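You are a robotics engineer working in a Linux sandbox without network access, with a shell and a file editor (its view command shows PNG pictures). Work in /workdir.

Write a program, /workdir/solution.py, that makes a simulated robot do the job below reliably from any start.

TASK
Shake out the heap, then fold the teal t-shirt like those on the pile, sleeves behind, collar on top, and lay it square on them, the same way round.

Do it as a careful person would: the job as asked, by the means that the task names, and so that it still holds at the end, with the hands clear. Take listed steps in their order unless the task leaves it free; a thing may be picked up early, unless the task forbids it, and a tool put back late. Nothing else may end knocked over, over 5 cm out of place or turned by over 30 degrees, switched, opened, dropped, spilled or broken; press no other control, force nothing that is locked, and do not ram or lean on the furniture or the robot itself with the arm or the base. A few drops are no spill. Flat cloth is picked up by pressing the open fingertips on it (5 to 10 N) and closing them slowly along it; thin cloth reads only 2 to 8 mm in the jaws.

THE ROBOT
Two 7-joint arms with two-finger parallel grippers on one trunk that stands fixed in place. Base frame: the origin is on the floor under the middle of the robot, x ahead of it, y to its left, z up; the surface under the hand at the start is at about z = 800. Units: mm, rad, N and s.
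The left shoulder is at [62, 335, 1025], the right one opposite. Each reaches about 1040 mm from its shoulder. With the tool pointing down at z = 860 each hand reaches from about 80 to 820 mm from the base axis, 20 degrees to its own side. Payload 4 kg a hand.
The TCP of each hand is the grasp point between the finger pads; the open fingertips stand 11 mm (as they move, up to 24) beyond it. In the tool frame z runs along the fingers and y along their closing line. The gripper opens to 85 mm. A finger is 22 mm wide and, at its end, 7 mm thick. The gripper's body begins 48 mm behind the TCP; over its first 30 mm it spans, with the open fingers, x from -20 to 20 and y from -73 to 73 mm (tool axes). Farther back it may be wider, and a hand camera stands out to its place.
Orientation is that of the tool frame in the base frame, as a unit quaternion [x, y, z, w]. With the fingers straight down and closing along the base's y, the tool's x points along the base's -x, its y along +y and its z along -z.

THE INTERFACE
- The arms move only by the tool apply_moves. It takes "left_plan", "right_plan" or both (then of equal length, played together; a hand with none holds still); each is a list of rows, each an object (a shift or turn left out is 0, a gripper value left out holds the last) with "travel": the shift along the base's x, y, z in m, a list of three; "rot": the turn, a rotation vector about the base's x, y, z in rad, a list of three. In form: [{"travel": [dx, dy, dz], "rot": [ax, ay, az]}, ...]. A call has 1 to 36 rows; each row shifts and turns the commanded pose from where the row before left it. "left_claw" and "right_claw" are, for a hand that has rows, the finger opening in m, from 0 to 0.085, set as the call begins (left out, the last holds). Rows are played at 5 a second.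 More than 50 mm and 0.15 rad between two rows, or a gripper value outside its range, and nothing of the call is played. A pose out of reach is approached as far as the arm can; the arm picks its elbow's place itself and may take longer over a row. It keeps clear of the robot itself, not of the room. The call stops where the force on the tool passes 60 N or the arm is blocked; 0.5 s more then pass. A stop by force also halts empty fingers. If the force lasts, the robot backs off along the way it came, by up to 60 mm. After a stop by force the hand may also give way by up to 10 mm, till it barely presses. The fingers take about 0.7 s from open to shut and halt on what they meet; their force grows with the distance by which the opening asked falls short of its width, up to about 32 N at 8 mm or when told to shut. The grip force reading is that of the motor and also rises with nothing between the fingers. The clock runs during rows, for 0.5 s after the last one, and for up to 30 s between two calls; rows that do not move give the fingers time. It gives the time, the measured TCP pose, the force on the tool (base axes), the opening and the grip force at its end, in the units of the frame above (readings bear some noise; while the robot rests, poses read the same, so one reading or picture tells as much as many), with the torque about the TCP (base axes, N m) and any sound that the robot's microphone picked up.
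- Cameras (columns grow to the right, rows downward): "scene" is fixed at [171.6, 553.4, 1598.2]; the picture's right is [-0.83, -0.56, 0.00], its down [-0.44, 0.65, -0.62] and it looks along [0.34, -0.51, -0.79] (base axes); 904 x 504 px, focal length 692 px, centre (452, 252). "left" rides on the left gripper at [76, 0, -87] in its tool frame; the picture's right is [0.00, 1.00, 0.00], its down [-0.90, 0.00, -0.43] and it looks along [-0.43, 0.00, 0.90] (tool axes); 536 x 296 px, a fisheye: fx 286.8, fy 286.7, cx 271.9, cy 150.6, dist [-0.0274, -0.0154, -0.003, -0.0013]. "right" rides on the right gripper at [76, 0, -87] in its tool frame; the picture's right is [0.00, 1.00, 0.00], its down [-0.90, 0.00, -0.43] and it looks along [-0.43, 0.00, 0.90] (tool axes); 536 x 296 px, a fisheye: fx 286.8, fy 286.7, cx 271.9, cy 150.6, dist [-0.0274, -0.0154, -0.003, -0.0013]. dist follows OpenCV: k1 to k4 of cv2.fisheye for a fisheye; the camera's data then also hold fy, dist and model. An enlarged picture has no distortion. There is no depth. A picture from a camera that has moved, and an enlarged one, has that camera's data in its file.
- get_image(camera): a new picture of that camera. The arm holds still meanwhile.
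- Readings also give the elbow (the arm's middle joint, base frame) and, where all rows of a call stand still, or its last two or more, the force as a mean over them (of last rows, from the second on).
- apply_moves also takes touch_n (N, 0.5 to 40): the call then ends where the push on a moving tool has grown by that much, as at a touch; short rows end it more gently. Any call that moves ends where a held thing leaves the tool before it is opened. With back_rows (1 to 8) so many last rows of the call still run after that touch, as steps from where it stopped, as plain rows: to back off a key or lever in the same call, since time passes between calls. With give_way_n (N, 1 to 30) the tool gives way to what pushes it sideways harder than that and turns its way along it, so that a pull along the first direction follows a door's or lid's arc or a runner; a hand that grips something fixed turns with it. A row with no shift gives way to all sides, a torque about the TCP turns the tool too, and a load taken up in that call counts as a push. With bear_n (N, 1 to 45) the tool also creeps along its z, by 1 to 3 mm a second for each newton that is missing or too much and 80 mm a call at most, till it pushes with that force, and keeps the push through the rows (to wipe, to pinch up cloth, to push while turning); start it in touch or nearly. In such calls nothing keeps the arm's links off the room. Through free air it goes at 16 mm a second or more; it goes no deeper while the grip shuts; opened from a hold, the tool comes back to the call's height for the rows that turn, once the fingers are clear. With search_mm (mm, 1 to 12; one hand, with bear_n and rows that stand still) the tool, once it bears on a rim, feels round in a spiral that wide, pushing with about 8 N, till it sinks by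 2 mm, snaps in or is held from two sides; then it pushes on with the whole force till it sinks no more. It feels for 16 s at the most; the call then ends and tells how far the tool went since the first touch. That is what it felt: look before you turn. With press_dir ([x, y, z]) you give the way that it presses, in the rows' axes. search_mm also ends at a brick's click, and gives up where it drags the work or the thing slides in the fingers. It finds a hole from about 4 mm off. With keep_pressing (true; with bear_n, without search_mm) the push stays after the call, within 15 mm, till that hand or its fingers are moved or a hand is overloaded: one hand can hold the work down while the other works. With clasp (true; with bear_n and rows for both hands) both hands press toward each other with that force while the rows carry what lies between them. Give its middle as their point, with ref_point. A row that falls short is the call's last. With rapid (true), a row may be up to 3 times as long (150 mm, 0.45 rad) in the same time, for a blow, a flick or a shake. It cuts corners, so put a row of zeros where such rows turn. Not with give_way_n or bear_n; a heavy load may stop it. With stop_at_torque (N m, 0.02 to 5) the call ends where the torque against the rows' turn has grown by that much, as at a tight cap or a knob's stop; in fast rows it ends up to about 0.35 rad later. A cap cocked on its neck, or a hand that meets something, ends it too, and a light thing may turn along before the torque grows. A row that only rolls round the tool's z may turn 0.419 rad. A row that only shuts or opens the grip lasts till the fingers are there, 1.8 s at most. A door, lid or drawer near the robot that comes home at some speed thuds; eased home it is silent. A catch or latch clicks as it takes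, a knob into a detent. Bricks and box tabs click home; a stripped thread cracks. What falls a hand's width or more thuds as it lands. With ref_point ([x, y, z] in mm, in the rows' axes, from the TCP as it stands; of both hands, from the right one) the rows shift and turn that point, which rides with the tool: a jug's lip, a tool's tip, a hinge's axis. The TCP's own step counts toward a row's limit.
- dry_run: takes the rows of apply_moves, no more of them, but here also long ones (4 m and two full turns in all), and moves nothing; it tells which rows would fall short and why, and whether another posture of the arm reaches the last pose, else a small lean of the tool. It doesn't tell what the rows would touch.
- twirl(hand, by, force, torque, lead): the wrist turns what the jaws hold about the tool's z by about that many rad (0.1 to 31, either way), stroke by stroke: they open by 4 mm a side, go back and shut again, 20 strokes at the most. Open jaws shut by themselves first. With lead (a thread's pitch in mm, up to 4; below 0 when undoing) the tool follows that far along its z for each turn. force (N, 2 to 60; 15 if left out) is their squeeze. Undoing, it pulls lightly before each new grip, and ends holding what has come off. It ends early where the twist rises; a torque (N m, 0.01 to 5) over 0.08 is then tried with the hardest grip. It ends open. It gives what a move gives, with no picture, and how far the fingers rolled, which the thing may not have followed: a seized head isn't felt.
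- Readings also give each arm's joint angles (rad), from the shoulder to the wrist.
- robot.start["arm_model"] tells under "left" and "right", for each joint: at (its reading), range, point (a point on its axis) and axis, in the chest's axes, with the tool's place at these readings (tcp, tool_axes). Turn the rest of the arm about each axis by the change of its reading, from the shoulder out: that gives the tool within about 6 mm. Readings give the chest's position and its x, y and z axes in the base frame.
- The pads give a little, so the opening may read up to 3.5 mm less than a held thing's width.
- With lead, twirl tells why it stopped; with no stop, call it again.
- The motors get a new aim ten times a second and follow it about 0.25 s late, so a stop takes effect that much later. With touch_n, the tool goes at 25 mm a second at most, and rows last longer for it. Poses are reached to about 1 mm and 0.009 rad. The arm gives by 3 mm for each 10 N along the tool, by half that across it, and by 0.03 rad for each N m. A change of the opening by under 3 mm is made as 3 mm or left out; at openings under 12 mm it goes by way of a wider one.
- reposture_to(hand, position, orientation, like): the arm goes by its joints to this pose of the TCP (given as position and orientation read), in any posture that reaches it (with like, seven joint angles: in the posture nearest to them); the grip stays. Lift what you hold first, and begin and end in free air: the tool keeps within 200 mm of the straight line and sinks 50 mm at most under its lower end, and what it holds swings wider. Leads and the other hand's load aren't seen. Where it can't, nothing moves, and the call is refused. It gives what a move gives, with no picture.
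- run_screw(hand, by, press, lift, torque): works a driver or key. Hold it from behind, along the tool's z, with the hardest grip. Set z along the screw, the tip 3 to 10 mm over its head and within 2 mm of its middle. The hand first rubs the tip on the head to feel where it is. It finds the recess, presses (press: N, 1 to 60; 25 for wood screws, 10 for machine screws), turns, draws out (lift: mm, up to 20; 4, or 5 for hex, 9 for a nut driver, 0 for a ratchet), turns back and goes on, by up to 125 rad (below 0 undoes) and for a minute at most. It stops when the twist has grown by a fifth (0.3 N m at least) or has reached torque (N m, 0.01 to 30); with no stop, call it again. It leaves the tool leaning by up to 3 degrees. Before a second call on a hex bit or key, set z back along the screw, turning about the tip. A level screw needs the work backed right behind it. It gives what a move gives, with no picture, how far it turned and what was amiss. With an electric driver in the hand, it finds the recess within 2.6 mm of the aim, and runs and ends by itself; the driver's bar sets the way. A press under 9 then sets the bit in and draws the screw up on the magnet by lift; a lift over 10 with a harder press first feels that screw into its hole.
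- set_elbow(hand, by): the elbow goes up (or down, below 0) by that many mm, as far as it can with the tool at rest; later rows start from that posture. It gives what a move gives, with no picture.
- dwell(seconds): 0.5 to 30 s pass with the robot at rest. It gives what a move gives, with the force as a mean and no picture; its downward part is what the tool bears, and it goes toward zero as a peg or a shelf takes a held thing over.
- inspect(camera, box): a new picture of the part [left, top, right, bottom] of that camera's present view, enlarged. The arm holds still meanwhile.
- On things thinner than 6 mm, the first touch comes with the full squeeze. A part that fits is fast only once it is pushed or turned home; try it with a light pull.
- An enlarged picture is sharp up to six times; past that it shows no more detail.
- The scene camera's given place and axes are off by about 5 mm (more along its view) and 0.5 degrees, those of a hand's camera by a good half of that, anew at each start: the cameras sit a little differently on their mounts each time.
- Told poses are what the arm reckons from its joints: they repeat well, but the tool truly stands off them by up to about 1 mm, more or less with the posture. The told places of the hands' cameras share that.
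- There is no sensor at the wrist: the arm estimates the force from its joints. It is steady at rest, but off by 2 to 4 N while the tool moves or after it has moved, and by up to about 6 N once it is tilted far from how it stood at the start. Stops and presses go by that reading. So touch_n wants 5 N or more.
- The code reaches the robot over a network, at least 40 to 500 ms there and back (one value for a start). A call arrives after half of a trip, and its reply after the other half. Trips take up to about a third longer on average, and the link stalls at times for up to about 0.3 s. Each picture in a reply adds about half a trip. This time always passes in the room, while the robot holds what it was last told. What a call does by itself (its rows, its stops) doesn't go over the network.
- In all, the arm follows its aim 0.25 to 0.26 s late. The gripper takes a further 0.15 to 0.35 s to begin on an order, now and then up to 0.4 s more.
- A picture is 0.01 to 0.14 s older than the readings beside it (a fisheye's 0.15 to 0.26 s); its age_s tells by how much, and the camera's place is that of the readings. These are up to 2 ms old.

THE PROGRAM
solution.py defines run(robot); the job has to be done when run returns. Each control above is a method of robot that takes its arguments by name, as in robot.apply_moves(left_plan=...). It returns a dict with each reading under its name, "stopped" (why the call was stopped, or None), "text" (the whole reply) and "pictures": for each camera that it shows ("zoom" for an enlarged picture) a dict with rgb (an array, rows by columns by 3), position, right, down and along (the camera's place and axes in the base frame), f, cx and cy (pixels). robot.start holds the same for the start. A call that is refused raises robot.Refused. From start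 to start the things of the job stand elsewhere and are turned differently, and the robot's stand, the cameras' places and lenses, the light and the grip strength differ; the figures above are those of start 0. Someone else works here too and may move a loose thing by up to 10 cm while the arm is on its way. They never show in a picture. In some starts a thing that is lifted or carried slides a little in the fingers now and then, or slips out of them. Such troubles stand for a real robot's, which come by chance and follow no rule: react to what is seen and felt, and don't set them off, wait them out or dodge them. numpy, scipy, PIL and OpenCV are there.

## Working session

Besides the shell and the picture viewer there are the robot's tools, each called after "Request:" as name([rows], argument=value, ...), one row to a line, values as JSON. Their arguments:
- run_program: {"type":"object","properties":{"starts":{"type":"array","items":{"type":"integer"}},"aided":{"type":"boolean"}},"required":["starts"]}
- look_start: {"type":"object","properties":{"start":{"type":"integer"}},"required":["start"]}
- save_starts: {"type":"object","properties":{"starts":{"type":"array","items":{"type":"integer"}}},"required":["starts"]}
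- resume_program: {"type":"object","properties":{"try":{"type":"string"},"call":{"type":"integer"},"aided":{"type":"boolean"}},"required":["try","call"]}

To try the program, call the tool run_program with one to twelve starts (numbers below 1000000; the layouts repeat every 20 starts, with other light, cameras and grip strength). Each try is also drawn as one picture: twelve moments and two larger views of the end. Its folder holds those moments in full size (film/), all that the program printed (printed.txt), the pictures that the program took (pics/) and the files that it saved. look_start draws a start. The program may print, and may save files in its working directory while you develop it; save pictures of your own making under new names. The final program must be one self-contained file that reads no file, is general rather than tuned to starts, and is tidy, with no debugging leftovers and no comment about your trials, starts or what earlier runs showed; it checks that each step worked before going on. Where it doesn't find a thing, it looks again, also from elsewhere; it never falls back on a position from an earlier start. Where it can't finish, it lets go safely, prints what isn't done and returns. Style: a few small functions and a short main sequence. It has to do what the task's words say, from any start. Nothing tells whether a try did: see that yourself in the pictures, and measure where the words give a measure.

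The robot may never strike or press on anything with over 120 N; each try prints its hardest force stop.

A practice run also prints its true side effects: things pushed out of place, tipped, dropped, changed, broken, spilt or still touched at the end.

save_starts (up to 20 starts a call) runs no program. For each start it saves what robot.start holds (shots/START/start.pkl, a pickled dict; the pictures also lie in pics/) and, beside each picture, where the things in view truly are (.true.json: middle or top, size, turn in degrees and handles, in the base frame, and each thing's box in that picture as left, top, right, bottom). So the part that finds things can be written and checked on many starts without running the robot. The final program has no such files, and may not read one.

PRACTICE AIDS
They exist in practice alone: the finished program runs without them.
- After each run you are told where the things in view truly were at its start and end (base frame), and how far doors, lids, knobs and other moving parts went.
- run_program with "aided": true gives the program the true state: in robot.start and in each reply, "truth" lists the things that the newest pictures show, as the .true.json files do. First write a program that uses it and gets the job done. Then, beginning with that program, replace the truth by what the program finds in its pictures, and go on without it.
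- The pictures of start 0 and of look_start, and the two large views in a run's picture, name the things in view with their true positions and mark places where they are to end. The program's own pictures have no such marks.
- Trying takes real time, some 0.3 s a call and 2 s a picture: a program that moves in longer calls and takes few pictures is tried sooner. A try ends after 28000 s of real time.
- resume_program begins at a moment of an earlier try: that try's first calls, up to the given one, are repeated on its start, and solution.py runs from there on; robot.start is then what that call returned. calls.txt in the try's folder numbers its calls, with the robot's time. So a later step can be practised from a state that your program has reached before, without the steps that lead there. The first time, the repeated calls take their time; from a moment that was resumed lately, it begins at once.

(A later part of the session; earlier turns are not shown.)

View /workdir/pics/v1.png

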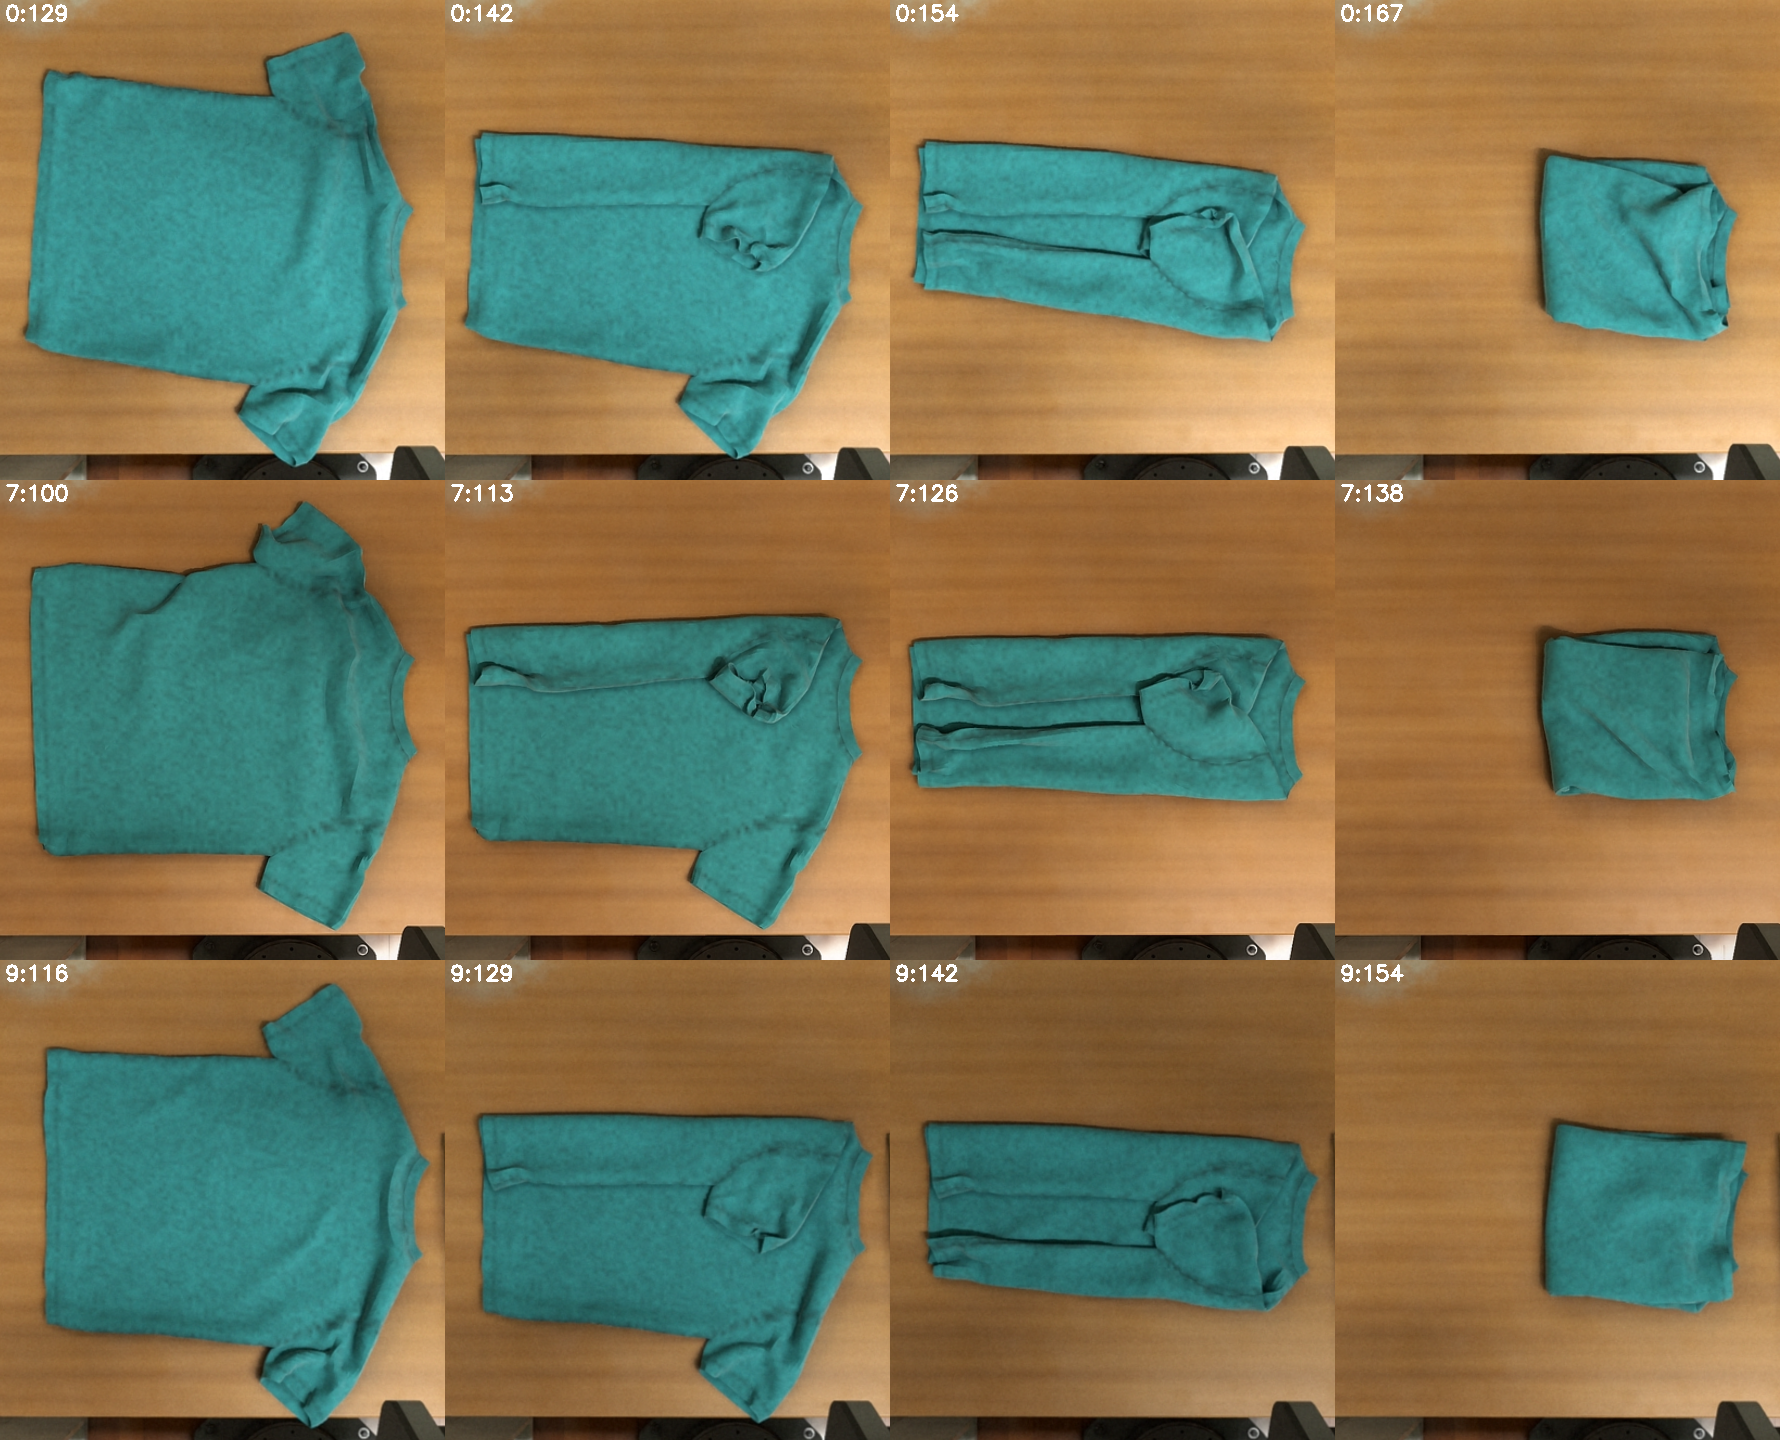

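View /workdir/pics/v.png

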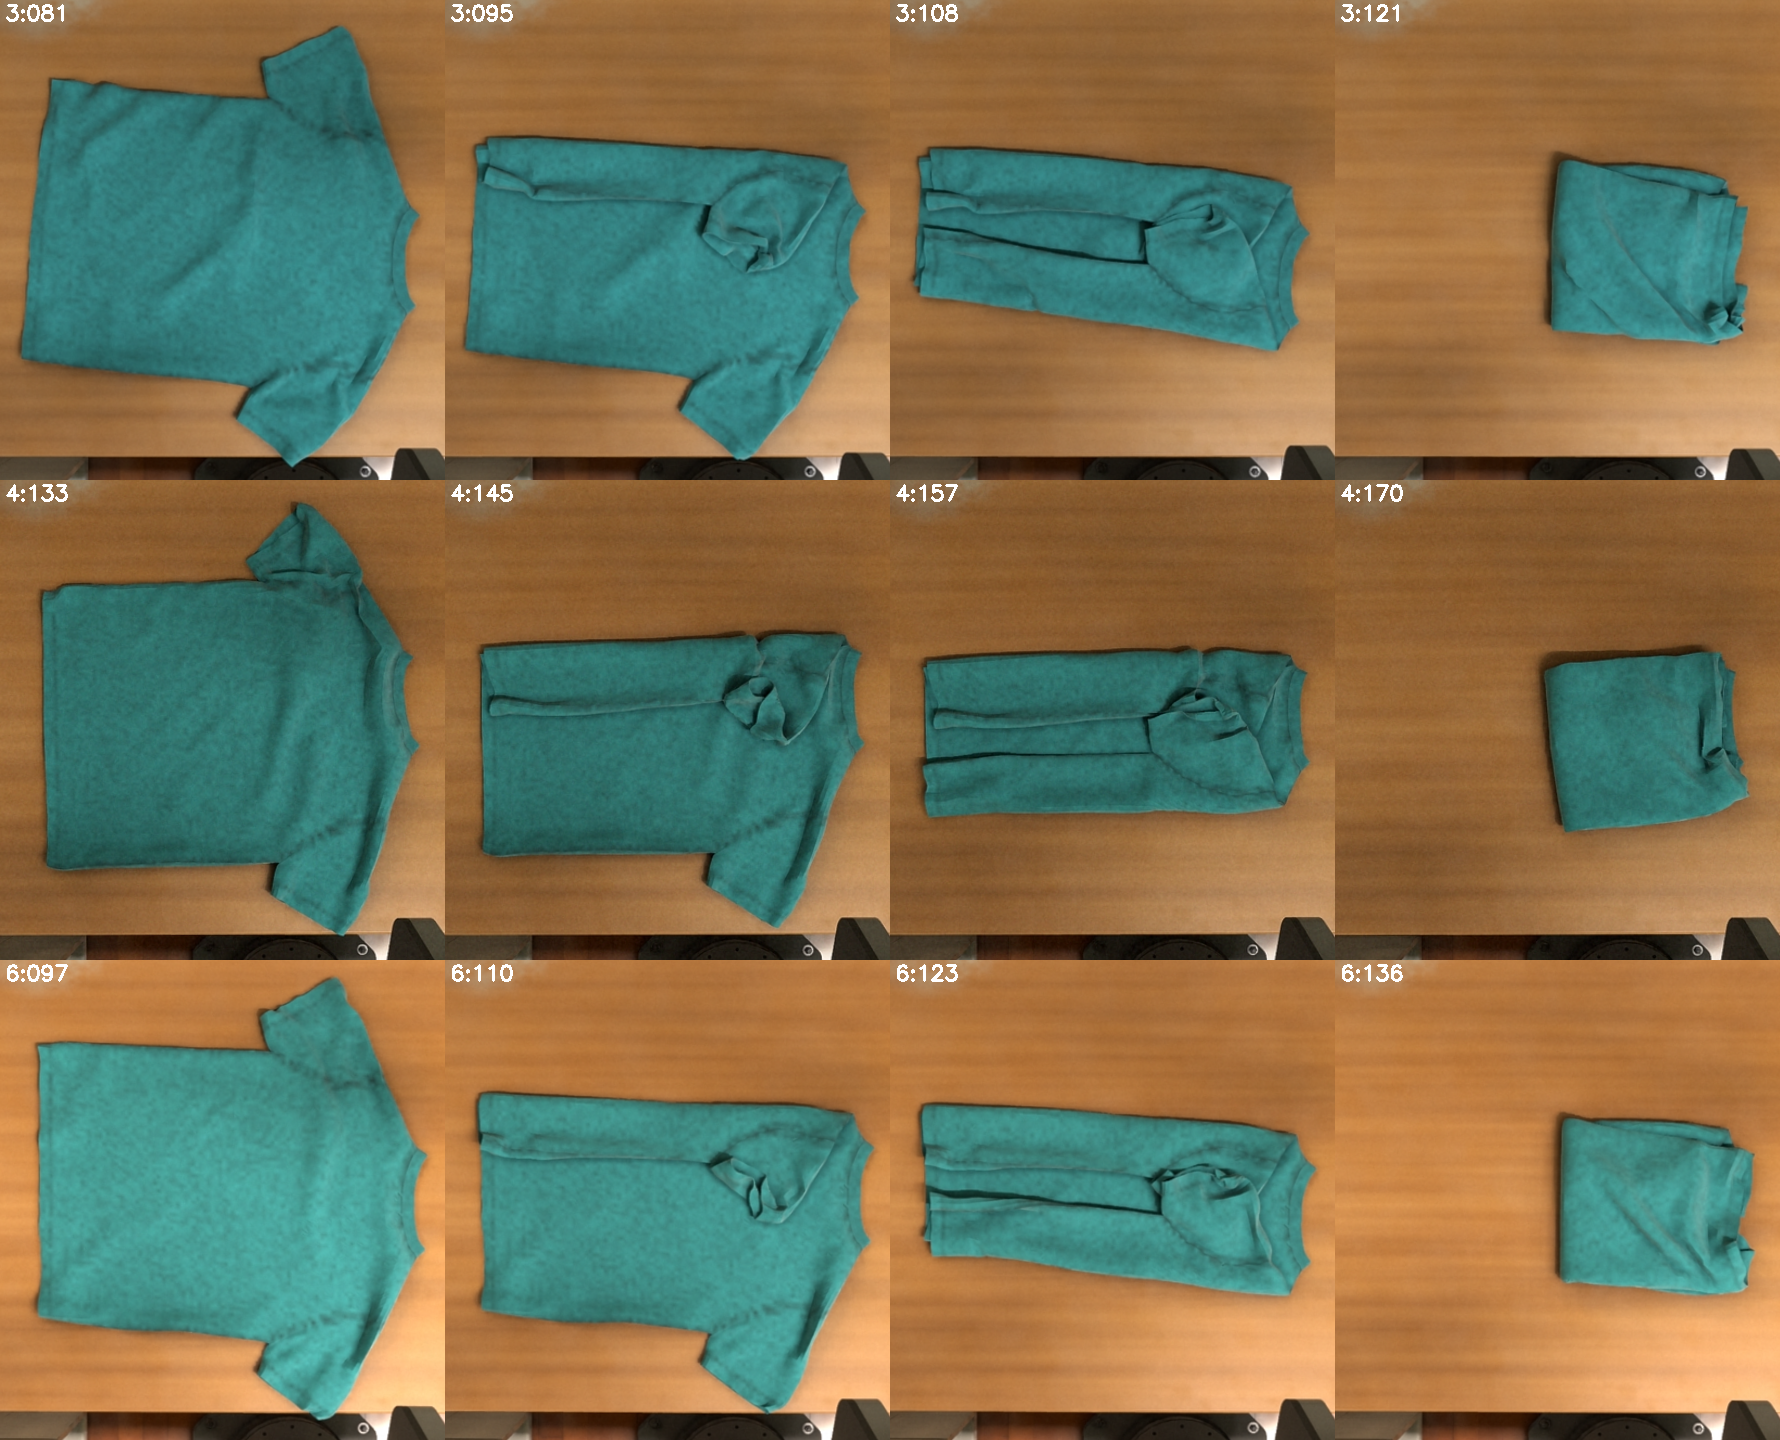

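```bash
cd /workdir; for s in 6 9 4 3; do echo == $s; awk '/^STRIP/{f=1} /^BUNDLE/{f=0; print} f' runs/016_start$s/log.txt | cut -c1-260 | sed 's/apply_m //; s/ w=[0-9]*//' ; done
```

```text
== 6
STRIP [520.  74. 264.] [441. 181.] 0.9
#97 t=231.3 reach<pinch L[616, 397, 891, 0, 0, -6] f[1, 1, 3] o40.3 R[498, 393, 899, 46, 13, 16] f[-1, 1, -2] o40.3  
      q [-0.4, 0.8, -0.6, 1.3, 0.4, 1.2, -0.1] [1.3, 1.1, 0.2, 0.7, 0.7, 0.9, -1.3]
#98 t=233.5 pinch<fold_hem L[616, 398, 807, 0, 0, -6] f[-1, 1, 3] o40.3 R[498, 395, 814, 46, 13, 16] f[-1, 1, -1] o40.3  
      q [-0.4, 0.9, -0.5, 1.4, 0.5, 1.0, -0.1] [1.3, 1.2, 0.2, 0.7, 0.7, 0.8, -1.4]
#99 t=235.6 pinch<fold_hem L[616, 398, 803, 0, 0, -6] f[-2, 1, 7] o40.7 R[498, 396, 811, 47, 13, 16] f[-2, -1, 7] o41.2  
      q [-0.4, 0.9, -0.5, 1.4, 0.5, 1.0, -0.1] [1.3, 1.3, 0.2, 0.7, 0.7, 0.8, -1.4]
#100 t=237.3 close<pinch L[617, 397, 805, 0, 0, -6] f[-2, -2, 8] o2.7 R[499, 396, 812, 47, 13, 16] f[-1, -1, 7] o3.1  
      q [-0.4, 0.9, -0.5, 1.4, 0.5, 1.0, -0.1] [1.3, 1.3, 0.2, 0.7, 0.7, 0.8, -1.5]
HEM [382. 369.] 2.7 3.1
#101 t=242.2 fold_over<fold_hem L[576, 19, 817, 0, 0, -6] f[-3, 0, 5] o2.7 R[459, 28, 821, 18, 18, 16] f[1, 0, 1] o3.1  
      q [0.3, 0.9, -0.5, 1.2, 0.4, 1.2, -0.7] [0.6, 0.6, -0.2, 2.0, 0.5, 0.2, -0.9]
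#102 t=243.9 let_go<fold_over L[575, 18, 818, 0, 0, -6] f[-1, -1, 4] o27.9 R[459, 28, 820, 18, 17, 16] f[-1, 0, 0] o27.9  
      q [0.3, 0.9, -0.5, 1.2, 0.4, 1.2, -0.7] [0.6, 0.6, -0.2, 2.0, 0.5, 0.2, -0.9]
#103 t=245.9 let_go<fold_over L[575, 20, 886, 0, 0, -6] f[0, -2, 3] o27.9 R[459, 29, 890, 19, 17, 16] f[-1, 1, -1] o27.9  
      q [0.3, 0.9, -0.5, 1.1, 0.4, 1.3, -0.7] [0.5, 0.4, -0.3, 1.9, 0.4, 0.4, -0.8]
#104 t=248.6 reach<withdraw L[391, 230, 1309, 25, 0, 0] f[2, -1, 2] o84.8 R[380, -251, 1179, 25, 0, 0] f[0, 0, -1] o85.3  
      q [-0.2, -0.1, -0.5, 1.1, 0.1, 1.7, -0.3] [0.1, -0.3, -0.2, 1.7, 0.1, 1.3, -0.3]
#106 t=250.0 inspect picture<look L[390, 230, 1310, 25, 0, 0] f[2, -1, 2] o84.8 R[380, -250, 1179, 25, 0, 0] f[0, 1, -1] o85.3  
   TRUTH {'own_corners': [[471.0, -17.0, 805.0], [518.0, -13.0, 802.0], [499.0, 96.0, 818.0], [548.0, 64.0, 821.0]], 'neck': [514.0, -3.0, 802.0], 'lies_open': 0.25, 'top_z': 845.0, 'corners': [[434.0, 190.0, 807.0], [430.0, -13.0, 813.0], [603.0, 7.0, 805.0],
#107 t=250.0 inspect close_view<fold_hem L[390, 230, 1310, 25, 0, 0] f[2, -1, 2] o84.8 R[380, -250, 1179, 25, 0, 0] f[0, 1, -1] o85.3  
   TRUTH {'own_corners': [[471.0, -17.0, 805.0], [518.0, -13.0, 802.0], [499.0, 96.0, 818.0], [548.0, 64.0, 821.0]], 'neck': [514.0, -3.0, 802.0], 'lies_open': 0.25, 'top_z': 845.0, 'corners': [[434.0, 190.0, 807.0], [430.0, -13.0, 813.0], [603.0, 7.0, 805.0],
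BUNDLE [519.  76. 265.] [219. 185.] 0.902
== 9
STRIP [502.  75. 266.] [431. 188.] 0.918
#112 t=284.9 reach<pinch L[594, 392, 890, 0, 0, -4] f[1, 0, 0] o40.0 R[466, 392, 898, 38, 12, 18] f[0, -2, -2] o40.8  
      q [-0.4, 0.7, -0.5, 1.4, 0.4, 1.2, -0.1] [1.2, 1.1, -0.2, 0.6, 0.9, 1.1, -1.3]
#113 t=286.6 pinch<fold_hem L[593, 393, 808, 0, 0, -4] f[-1, 1, 1] o40.0 R[466, 390, 814, 38, 12, 18] f[1, -3, -1] o40.8  
      q [-0.4, 0.8, -0.5, 1.5, 0.4, 1.0, -0.1] [1.2, 1.2, -0.2, 0.7, 0.9, 1.0, -1.4]
#114 t=288.7 pinch<fold_hem L[594, 393, 804, 0, 0, -4] f[-1, 1, 6] o40.4 R[466, 391, 809, 38, 12, 18] f[0, -3, 6] o40.8  
      q [-0.4, 0.8, -0.5, 1.5, 0.4, 1.0, -0.1] [1.2, 1.2, -0.2, 0.7, 0.9, 1.0, -1.4]
#115 t=290.6 close<pinch L[594, 392, 805, 0, 0, -4] f[-1, 0, 7] o3.2 R[468, 391, 810, 38, 12, 18] f[1, -4, 7] o2.4  
      q [-0.4, 0.8, -0.5, 1.5, 0.4, 1.0, -0.1] [1.2, 1.2, -0.2, 0.7, 0.9, 1.0, -1.4]
HEM [372. 362.] 3.2 2.4
#116 t=295.6 fold_over<fold_hem L[566, 21, 817, 0, 0, -4] f[-2, 0, 1] o3.2 R[440, 29, 819, 18, 18, 18] f[0, -1, 0] o2.4  
      q [0.3, 0.9, -0.5, 1.2, 0.4, 1.1, -0.7] [0.6, 0.6, -0.3, 2.0, 0.9, 0.2, -1.3]
#117 t=297.4 let_go<fold_over L[566, 21, 817, 0, 0, -4] f[-2, 0, 0] o28.0 R[440, 29, 819, 18, 18, 18] f[0, -2, 0] o28.4  
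      q [0.3, 0.9, -0.5, 1.2, 0.4, 1.1, -0.7] [0.6, 0.6, -0.3, 2.0, 0.9, 0.2, -1.3]
#118 t=299.0 let_go<fold_over L[566, 21, 888, 0, 0, -4] f[1, 1, -1] o28.0 R[439, 29, 889, 19, 18, 18] f[-2, -2, 0] o28.4  
      q [0.3, 0.8, -0.5, 1.1, 0.4, 1.3, -0.7] [0.3, 0.4, -0.5, 2.0, 0.7, 0.4, -1.1]
#119 t=302.5 reach<withdraw L[390, 230, 1309, 25, 0, 0] f[1, 0, 0] o85.2 R[381, -250, 1180, 25, -1, 0] f[1, 0, 0] o85.2  
      q [-0.1, -0.1, -0.4, 1.1, 0.1, 1.7, -0.3] [-0.2, -0.3, -0.4, 1.7, -0.0, 1.3, -0.2]
#121 t=304.0 inspect picture<look L[390, 230, 1309, 25, 0, 0] f[1, -1, 0] o85.2 R[381, -250, 1180, 25, -1, 0] f[0, -1, 0] o85.2  
   TRUTH {'own_corners': [[446.0, 9.0, 819.0], [522.0, 4.0, 804.0], [475.0, 93.0, 816.0], [539.0, 72.0, 816.0]], 'neck': [510.0, -3.0, 802.0], 'lies_open': 0.27, 'top_z': 834.0, 'corners': [[423.0, 8.0, 823.0], [591.0, -6.0, 824.0], [610.0, 196.0, 817.0], [424
#122 t=304.0 inspect close_view<fold_hem L[390, 230, 1309, 25, 0, 0] f[1, -1, 0] o85.2 R[381, -250, 1180, 25, -1, 0] f[0, -1, 0] o85.2  
   TRUTH {'own_corners': [[446.0, 9.0, 819.0], [522.0, 4.0, 804.0], [475.0, 93.0, 816.0], [539.0, 72.0, 816.0]], 'neck': [510.0, -3.0, 802.0], 'lies_open': 0.27, 'top_z': 834.0, 'corners': [[423.0, 8.0, 823.0], [591.0, -6.0, 824.0], [610.0, 196.0, 817.0], [424
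BUNDLE [505.  93. 264.] [214. 192.] 0.938
== 4
STRIP [514.  80. 271.] [424. 179.] 0.942
#127 t=275.2 reach<pinch L[575, 393, 890, 0, 0, 1] f[0, 1, -2] o39.9 R[450, 392, 900, 49, 10, 11] f[0, -1, 0] o40.3  
      q [-0.5, 0.7, -0.7, 1.4, 0.5, 1.2, -0.3] [1.4, 1.2, 0.0, 0.7, 0.9, 1.1, -1.5]
#128 t=277.1 pinch<fold_hem L[574, 394, 808, 0, 0, 1] f[2, 2, -1] o39.9 R[449, 394, 814, 49, 9, 11] f[1, -3, -1] o40.3  
      q [-0.5, 0.8, -0.6, 1.5, 0.5, 1.0, -0.3] [1.4, 1.3, 0.0, 0.7, 1.0, 1.0, -1.6]
#129 t=278.9 pinch<fold_hem L[575, 394, 803, 0, 0, 0] f[0, 2, 6] o39.9 R[449, 395, 811, 50, 9, 11] f[0, -1, 6] o40.7  
      q [-0.5, 0.8, -0.6, 1.5, 0.5, 1.0, -0.3] [1.4, 1.3, 0.0, 0.7, 1.0, 1.0, -1.7]
#130 t=280.3 close<pinch L[577, 393, 805, 0, 0, 0] f[0, 0, 9] o3.0 R[451, 395, 812, 50, 9, 11] f[1, -3, 6] o3.4  
      q [-0.5, 0.8, -0.6, 1.5, 0.5, 1.0, -0.3] [1.4, 1.3, 0.0, 0.7, 1.0, 1.0, -1.7]
HEM [361. 365.] 3.0 3.4
#131 t=285.1 fold_over<fold_hem L[579, 32, 817, 0, 0, 1] f[-1, 4, 2] o3.0 R[454, 29, 822, 19, 18, 11] f[-1, -2, 2] o3.0  
      q [0.3, 0.9, -0.6, 1.2, 0.5, 1.2, -0.8] [0.6, 0.6, -0.2, 2.0, 0.7, 0.2, -1.2]
#132 t=287.2 let_go<fold_over L[578, 33, 815, 0, 0, 1] f[1, 1, 0] o28.5 R[454, 29, 821, 19, 18, 11] f[-1, -1, 0] o28.5  
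      q [0.3, 0.9, -0.6, 1.2, 0.5, 1.2, -0.8] [0.6, 0.6, -0.2, 2.0, 0.7, 0.2, -1.2]
#133 t=288.3 let_go<fold_over L[579, 32, 885, 0, 0, 0] f[-1, 3, -1] o28.5 R[453, 29, 891, 19, 18, 11] f[-1, -3, 0] o28.5  
      q [0.3, 0.9, -0.6, 1.1, 0.5, 1.3, -0.8] [0.4, 0.5, -0.5, 1.9, 0.6, 0.4, -1.1]
#134 t=290.6 reach<withdraw L[390, 231, 1311, 25, 0, 0] f[1, 4, 0] o85.1 R[381, -250, 1180, 25, 0, 0] f[1, 0, 0] o85.1  
      q [-0.4, -0.1, -0.6, 1.1, 0.0, 1.7, -0.2] [-0.1, -0.3, -0.3, 1.7, -0.0, 1.3, -0.2]
#136 t=291.7 inspect picture<look L[390, 231, 1310, 25, 0, 0] f[0, 2, -1] o85.1 R[381, -250, 1180, 25, 0, 0] f[0, -2, 0] o85.1  
   TRUTH {'own_corners': [[483.0, -5.0, 811.0], [530.0, 11.0, 804.0], [487.0, 103.0, 816.0], [528.0, 72.0, 821.0]], 'neck': [530.0, -2.0, 802.0], 'lies_open': 0.26, 'top_z': 838.0, 'corners': [[403.0, 187.0, 819.0], [443.0, -18.0, 810.0], [595.0, 16.0, 805.0],
#137 t=291.7 inspect close_view<fold_hem L[390, 231, 1310, 25, 0, 0] f[0, 2, -1] o85.1 R[381, -250, 1180, 25, 0, 0] f[0, -2, 0] o85.1  
   TRUTH {'own_corners': [[483.0, -5.0, 811.0], [530.0, 11.0, 804.0], [487.0, 103.0, 816.0], [528.0, 72.0, 821.0]], 'neck': [530.0, -2.0, 802.0], 'lies_open': 0.26, 'top_z': 838.0, 'corners': [[403.0, 187.0, 819.0], [443.0, -18.0, 810.0], [595.0, 16.0, 805.0],
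BUNDLE [505.  91. 275.] [211. 187.] 0.931
== 3
STRIP [511.  84. 263.] [433. 189.] 0.894
#84 t=180.6 reach<pinch L[614, 397, 891, 0, 0, -7] f[1, 1, 0] o40.0 R[494, 406, 896, 36, 18, 27] f[0, 1, -2] o40.0  
      q [-0.3, 0.7, -0.4, 1.3, 0.3, 1.2, 0.0] [1.2, 1.1, 0.0, 0.7, 0.6, 0.9, -1.0]
#85 t=182.6 pinch<fold_hem L[613, 399, 807, 0, 0, -7] f[1, 0, 0] o40.0 R[494, 407, 815, 36, 18, 27] f[1, 1, -1] o40.0  
      q [-0.3, 0.8, -0.4, 1.4, 0.3, 1.0, 0.0] [1.2, 1.2, 0.1, 0.7, 0.6, 0.8, -1.1]
#86 t=184.4 pinch<fold_hem L[613, 398, 803, 0, -1, -7] f[0, 0, 7] o40.4 R[494, 408, 811, 36, 18, 27] f[0, 0, 7] o40.4  
      q [-0.3, 0.8, -0.4, 1.4, 0.3, 1.0, 0.0] [1.2, 1.2, 0.1, 0.7, 0.6, 0.8, -1.1]
#87 t=185.9 close<pinch L[615, 398, 805, 0, 0, -7] f[1, 0, 8] o3.6 R[497, 407, 812, 37, 18, 27] f[2, -1, 6] o3.2  
      q [-0.3, 0.8, -0.4, 1.4, 0.3, 1.0, 0.0] [1.2, 1.2, 0.1, 0.7, 0.6, 0.8, -1.1]
HEM [375. 370.] 3.6 3.2
#88 t=190.4 fold_over<fold_hem L[567, 26, 817, 0, 0, -7] f[-1, 0, 1] o3.6 R[449, 40, 820, 18, 18, 26] f[4, 3, 1] o3.2  
      q [0.4, 0.9, -0.4, 1.2, 0.3, 1.1, -0.6] [0.6, 0.6, -0.2, 2.0, 0.5, 0.2, -0.7]
#89 t=192.6 let_go<fold_over L[567, 26, 817, 0, 0, -7] f[0, 0, 0] o27.6 R[448, 41, 819, 18, 18, 26] f[2, 3, -1] o28.0  
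      q [0.4, 0.9, -0.4, 1.2, 0.3, 1.1, -0.6] [0.6, 0.6, -0.1, 2.0, 0.5, 0.2, -0.7]
#90 t=194.4 let_go<fold_over L[567, 26, 885, 0, 0, -7] f[1, -1, 0] o27.6 R[448, 41, 888, 19, 18, 27] f[-1, 2, -2] o28.0  
      q [0.4, 0.8, -0.4, 1.1, 0.3, 1.2, -0.6] [0.5, 0.4, -0.3, 1.9, 0.4, 0.4, -0.7]
#91 t=197.8 reach<withdraw L[390, 230, 1311, 25, 0, 0] f[1, -1, -1] o85.2 R[380, -250, 1180, 25, 0, 0] f[0, 2, -2] o84.8  
      q [0.0, -0.1, -0.4, 1.1, 0.1, 1.7, -0.3] [0.1, -0.3, -0.2, 1.7, 0.1, 1.3, -0.3]
#93 t=198.9 inspect picture<look L[390, 230, 1311, 25, 0, 0] f[0, 0, 0] o85.2 R[380, -250, 1180, 25, 0, 0] f[0, 2, -2] o84.8  
   TRUTH {'own_corners': [[468.0, -11.0, 802.0], [535.0, 7.0, 805.0], [497.0, 93.0, 818.0], [556.0, 87.0, 817.0]], 'neck': [500.0, 5.0, 803.0], 'lies_open': 0.26, 'top_z': 840.0, 'corners': [[428.0, -4.0, 819.0], [587.0, 8.0, 802.0], [610.0, 192.0, 812.0], [42
#94 t=198.9 inspect close_view<fold_hem L[390, 230, 1311, 25, 0, 0] f[0, 0, 0] o85.2 R[380, -250, 1180, 25, 0, 0] f[0, 2, -2] o84.8  
   TRUTH {'own_corners': [[468.0, -11.0, 802.0], [535.0, 7.0, 805.0], [497.0, 93.0, 818.0], [556.0, 87.0, 817.0]], 'neck': [500.0, 5.0, 803.0], 'lies_open': 0.26, 'top_z': 840.0, 'corners': [[428.0, -4.0, 819.0], [587.0, 8.0, 802.0], [610.0, 192.0, 812.0], [42
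BUNDLE [511.  84. 265.] [217. 189.] 0.927
```

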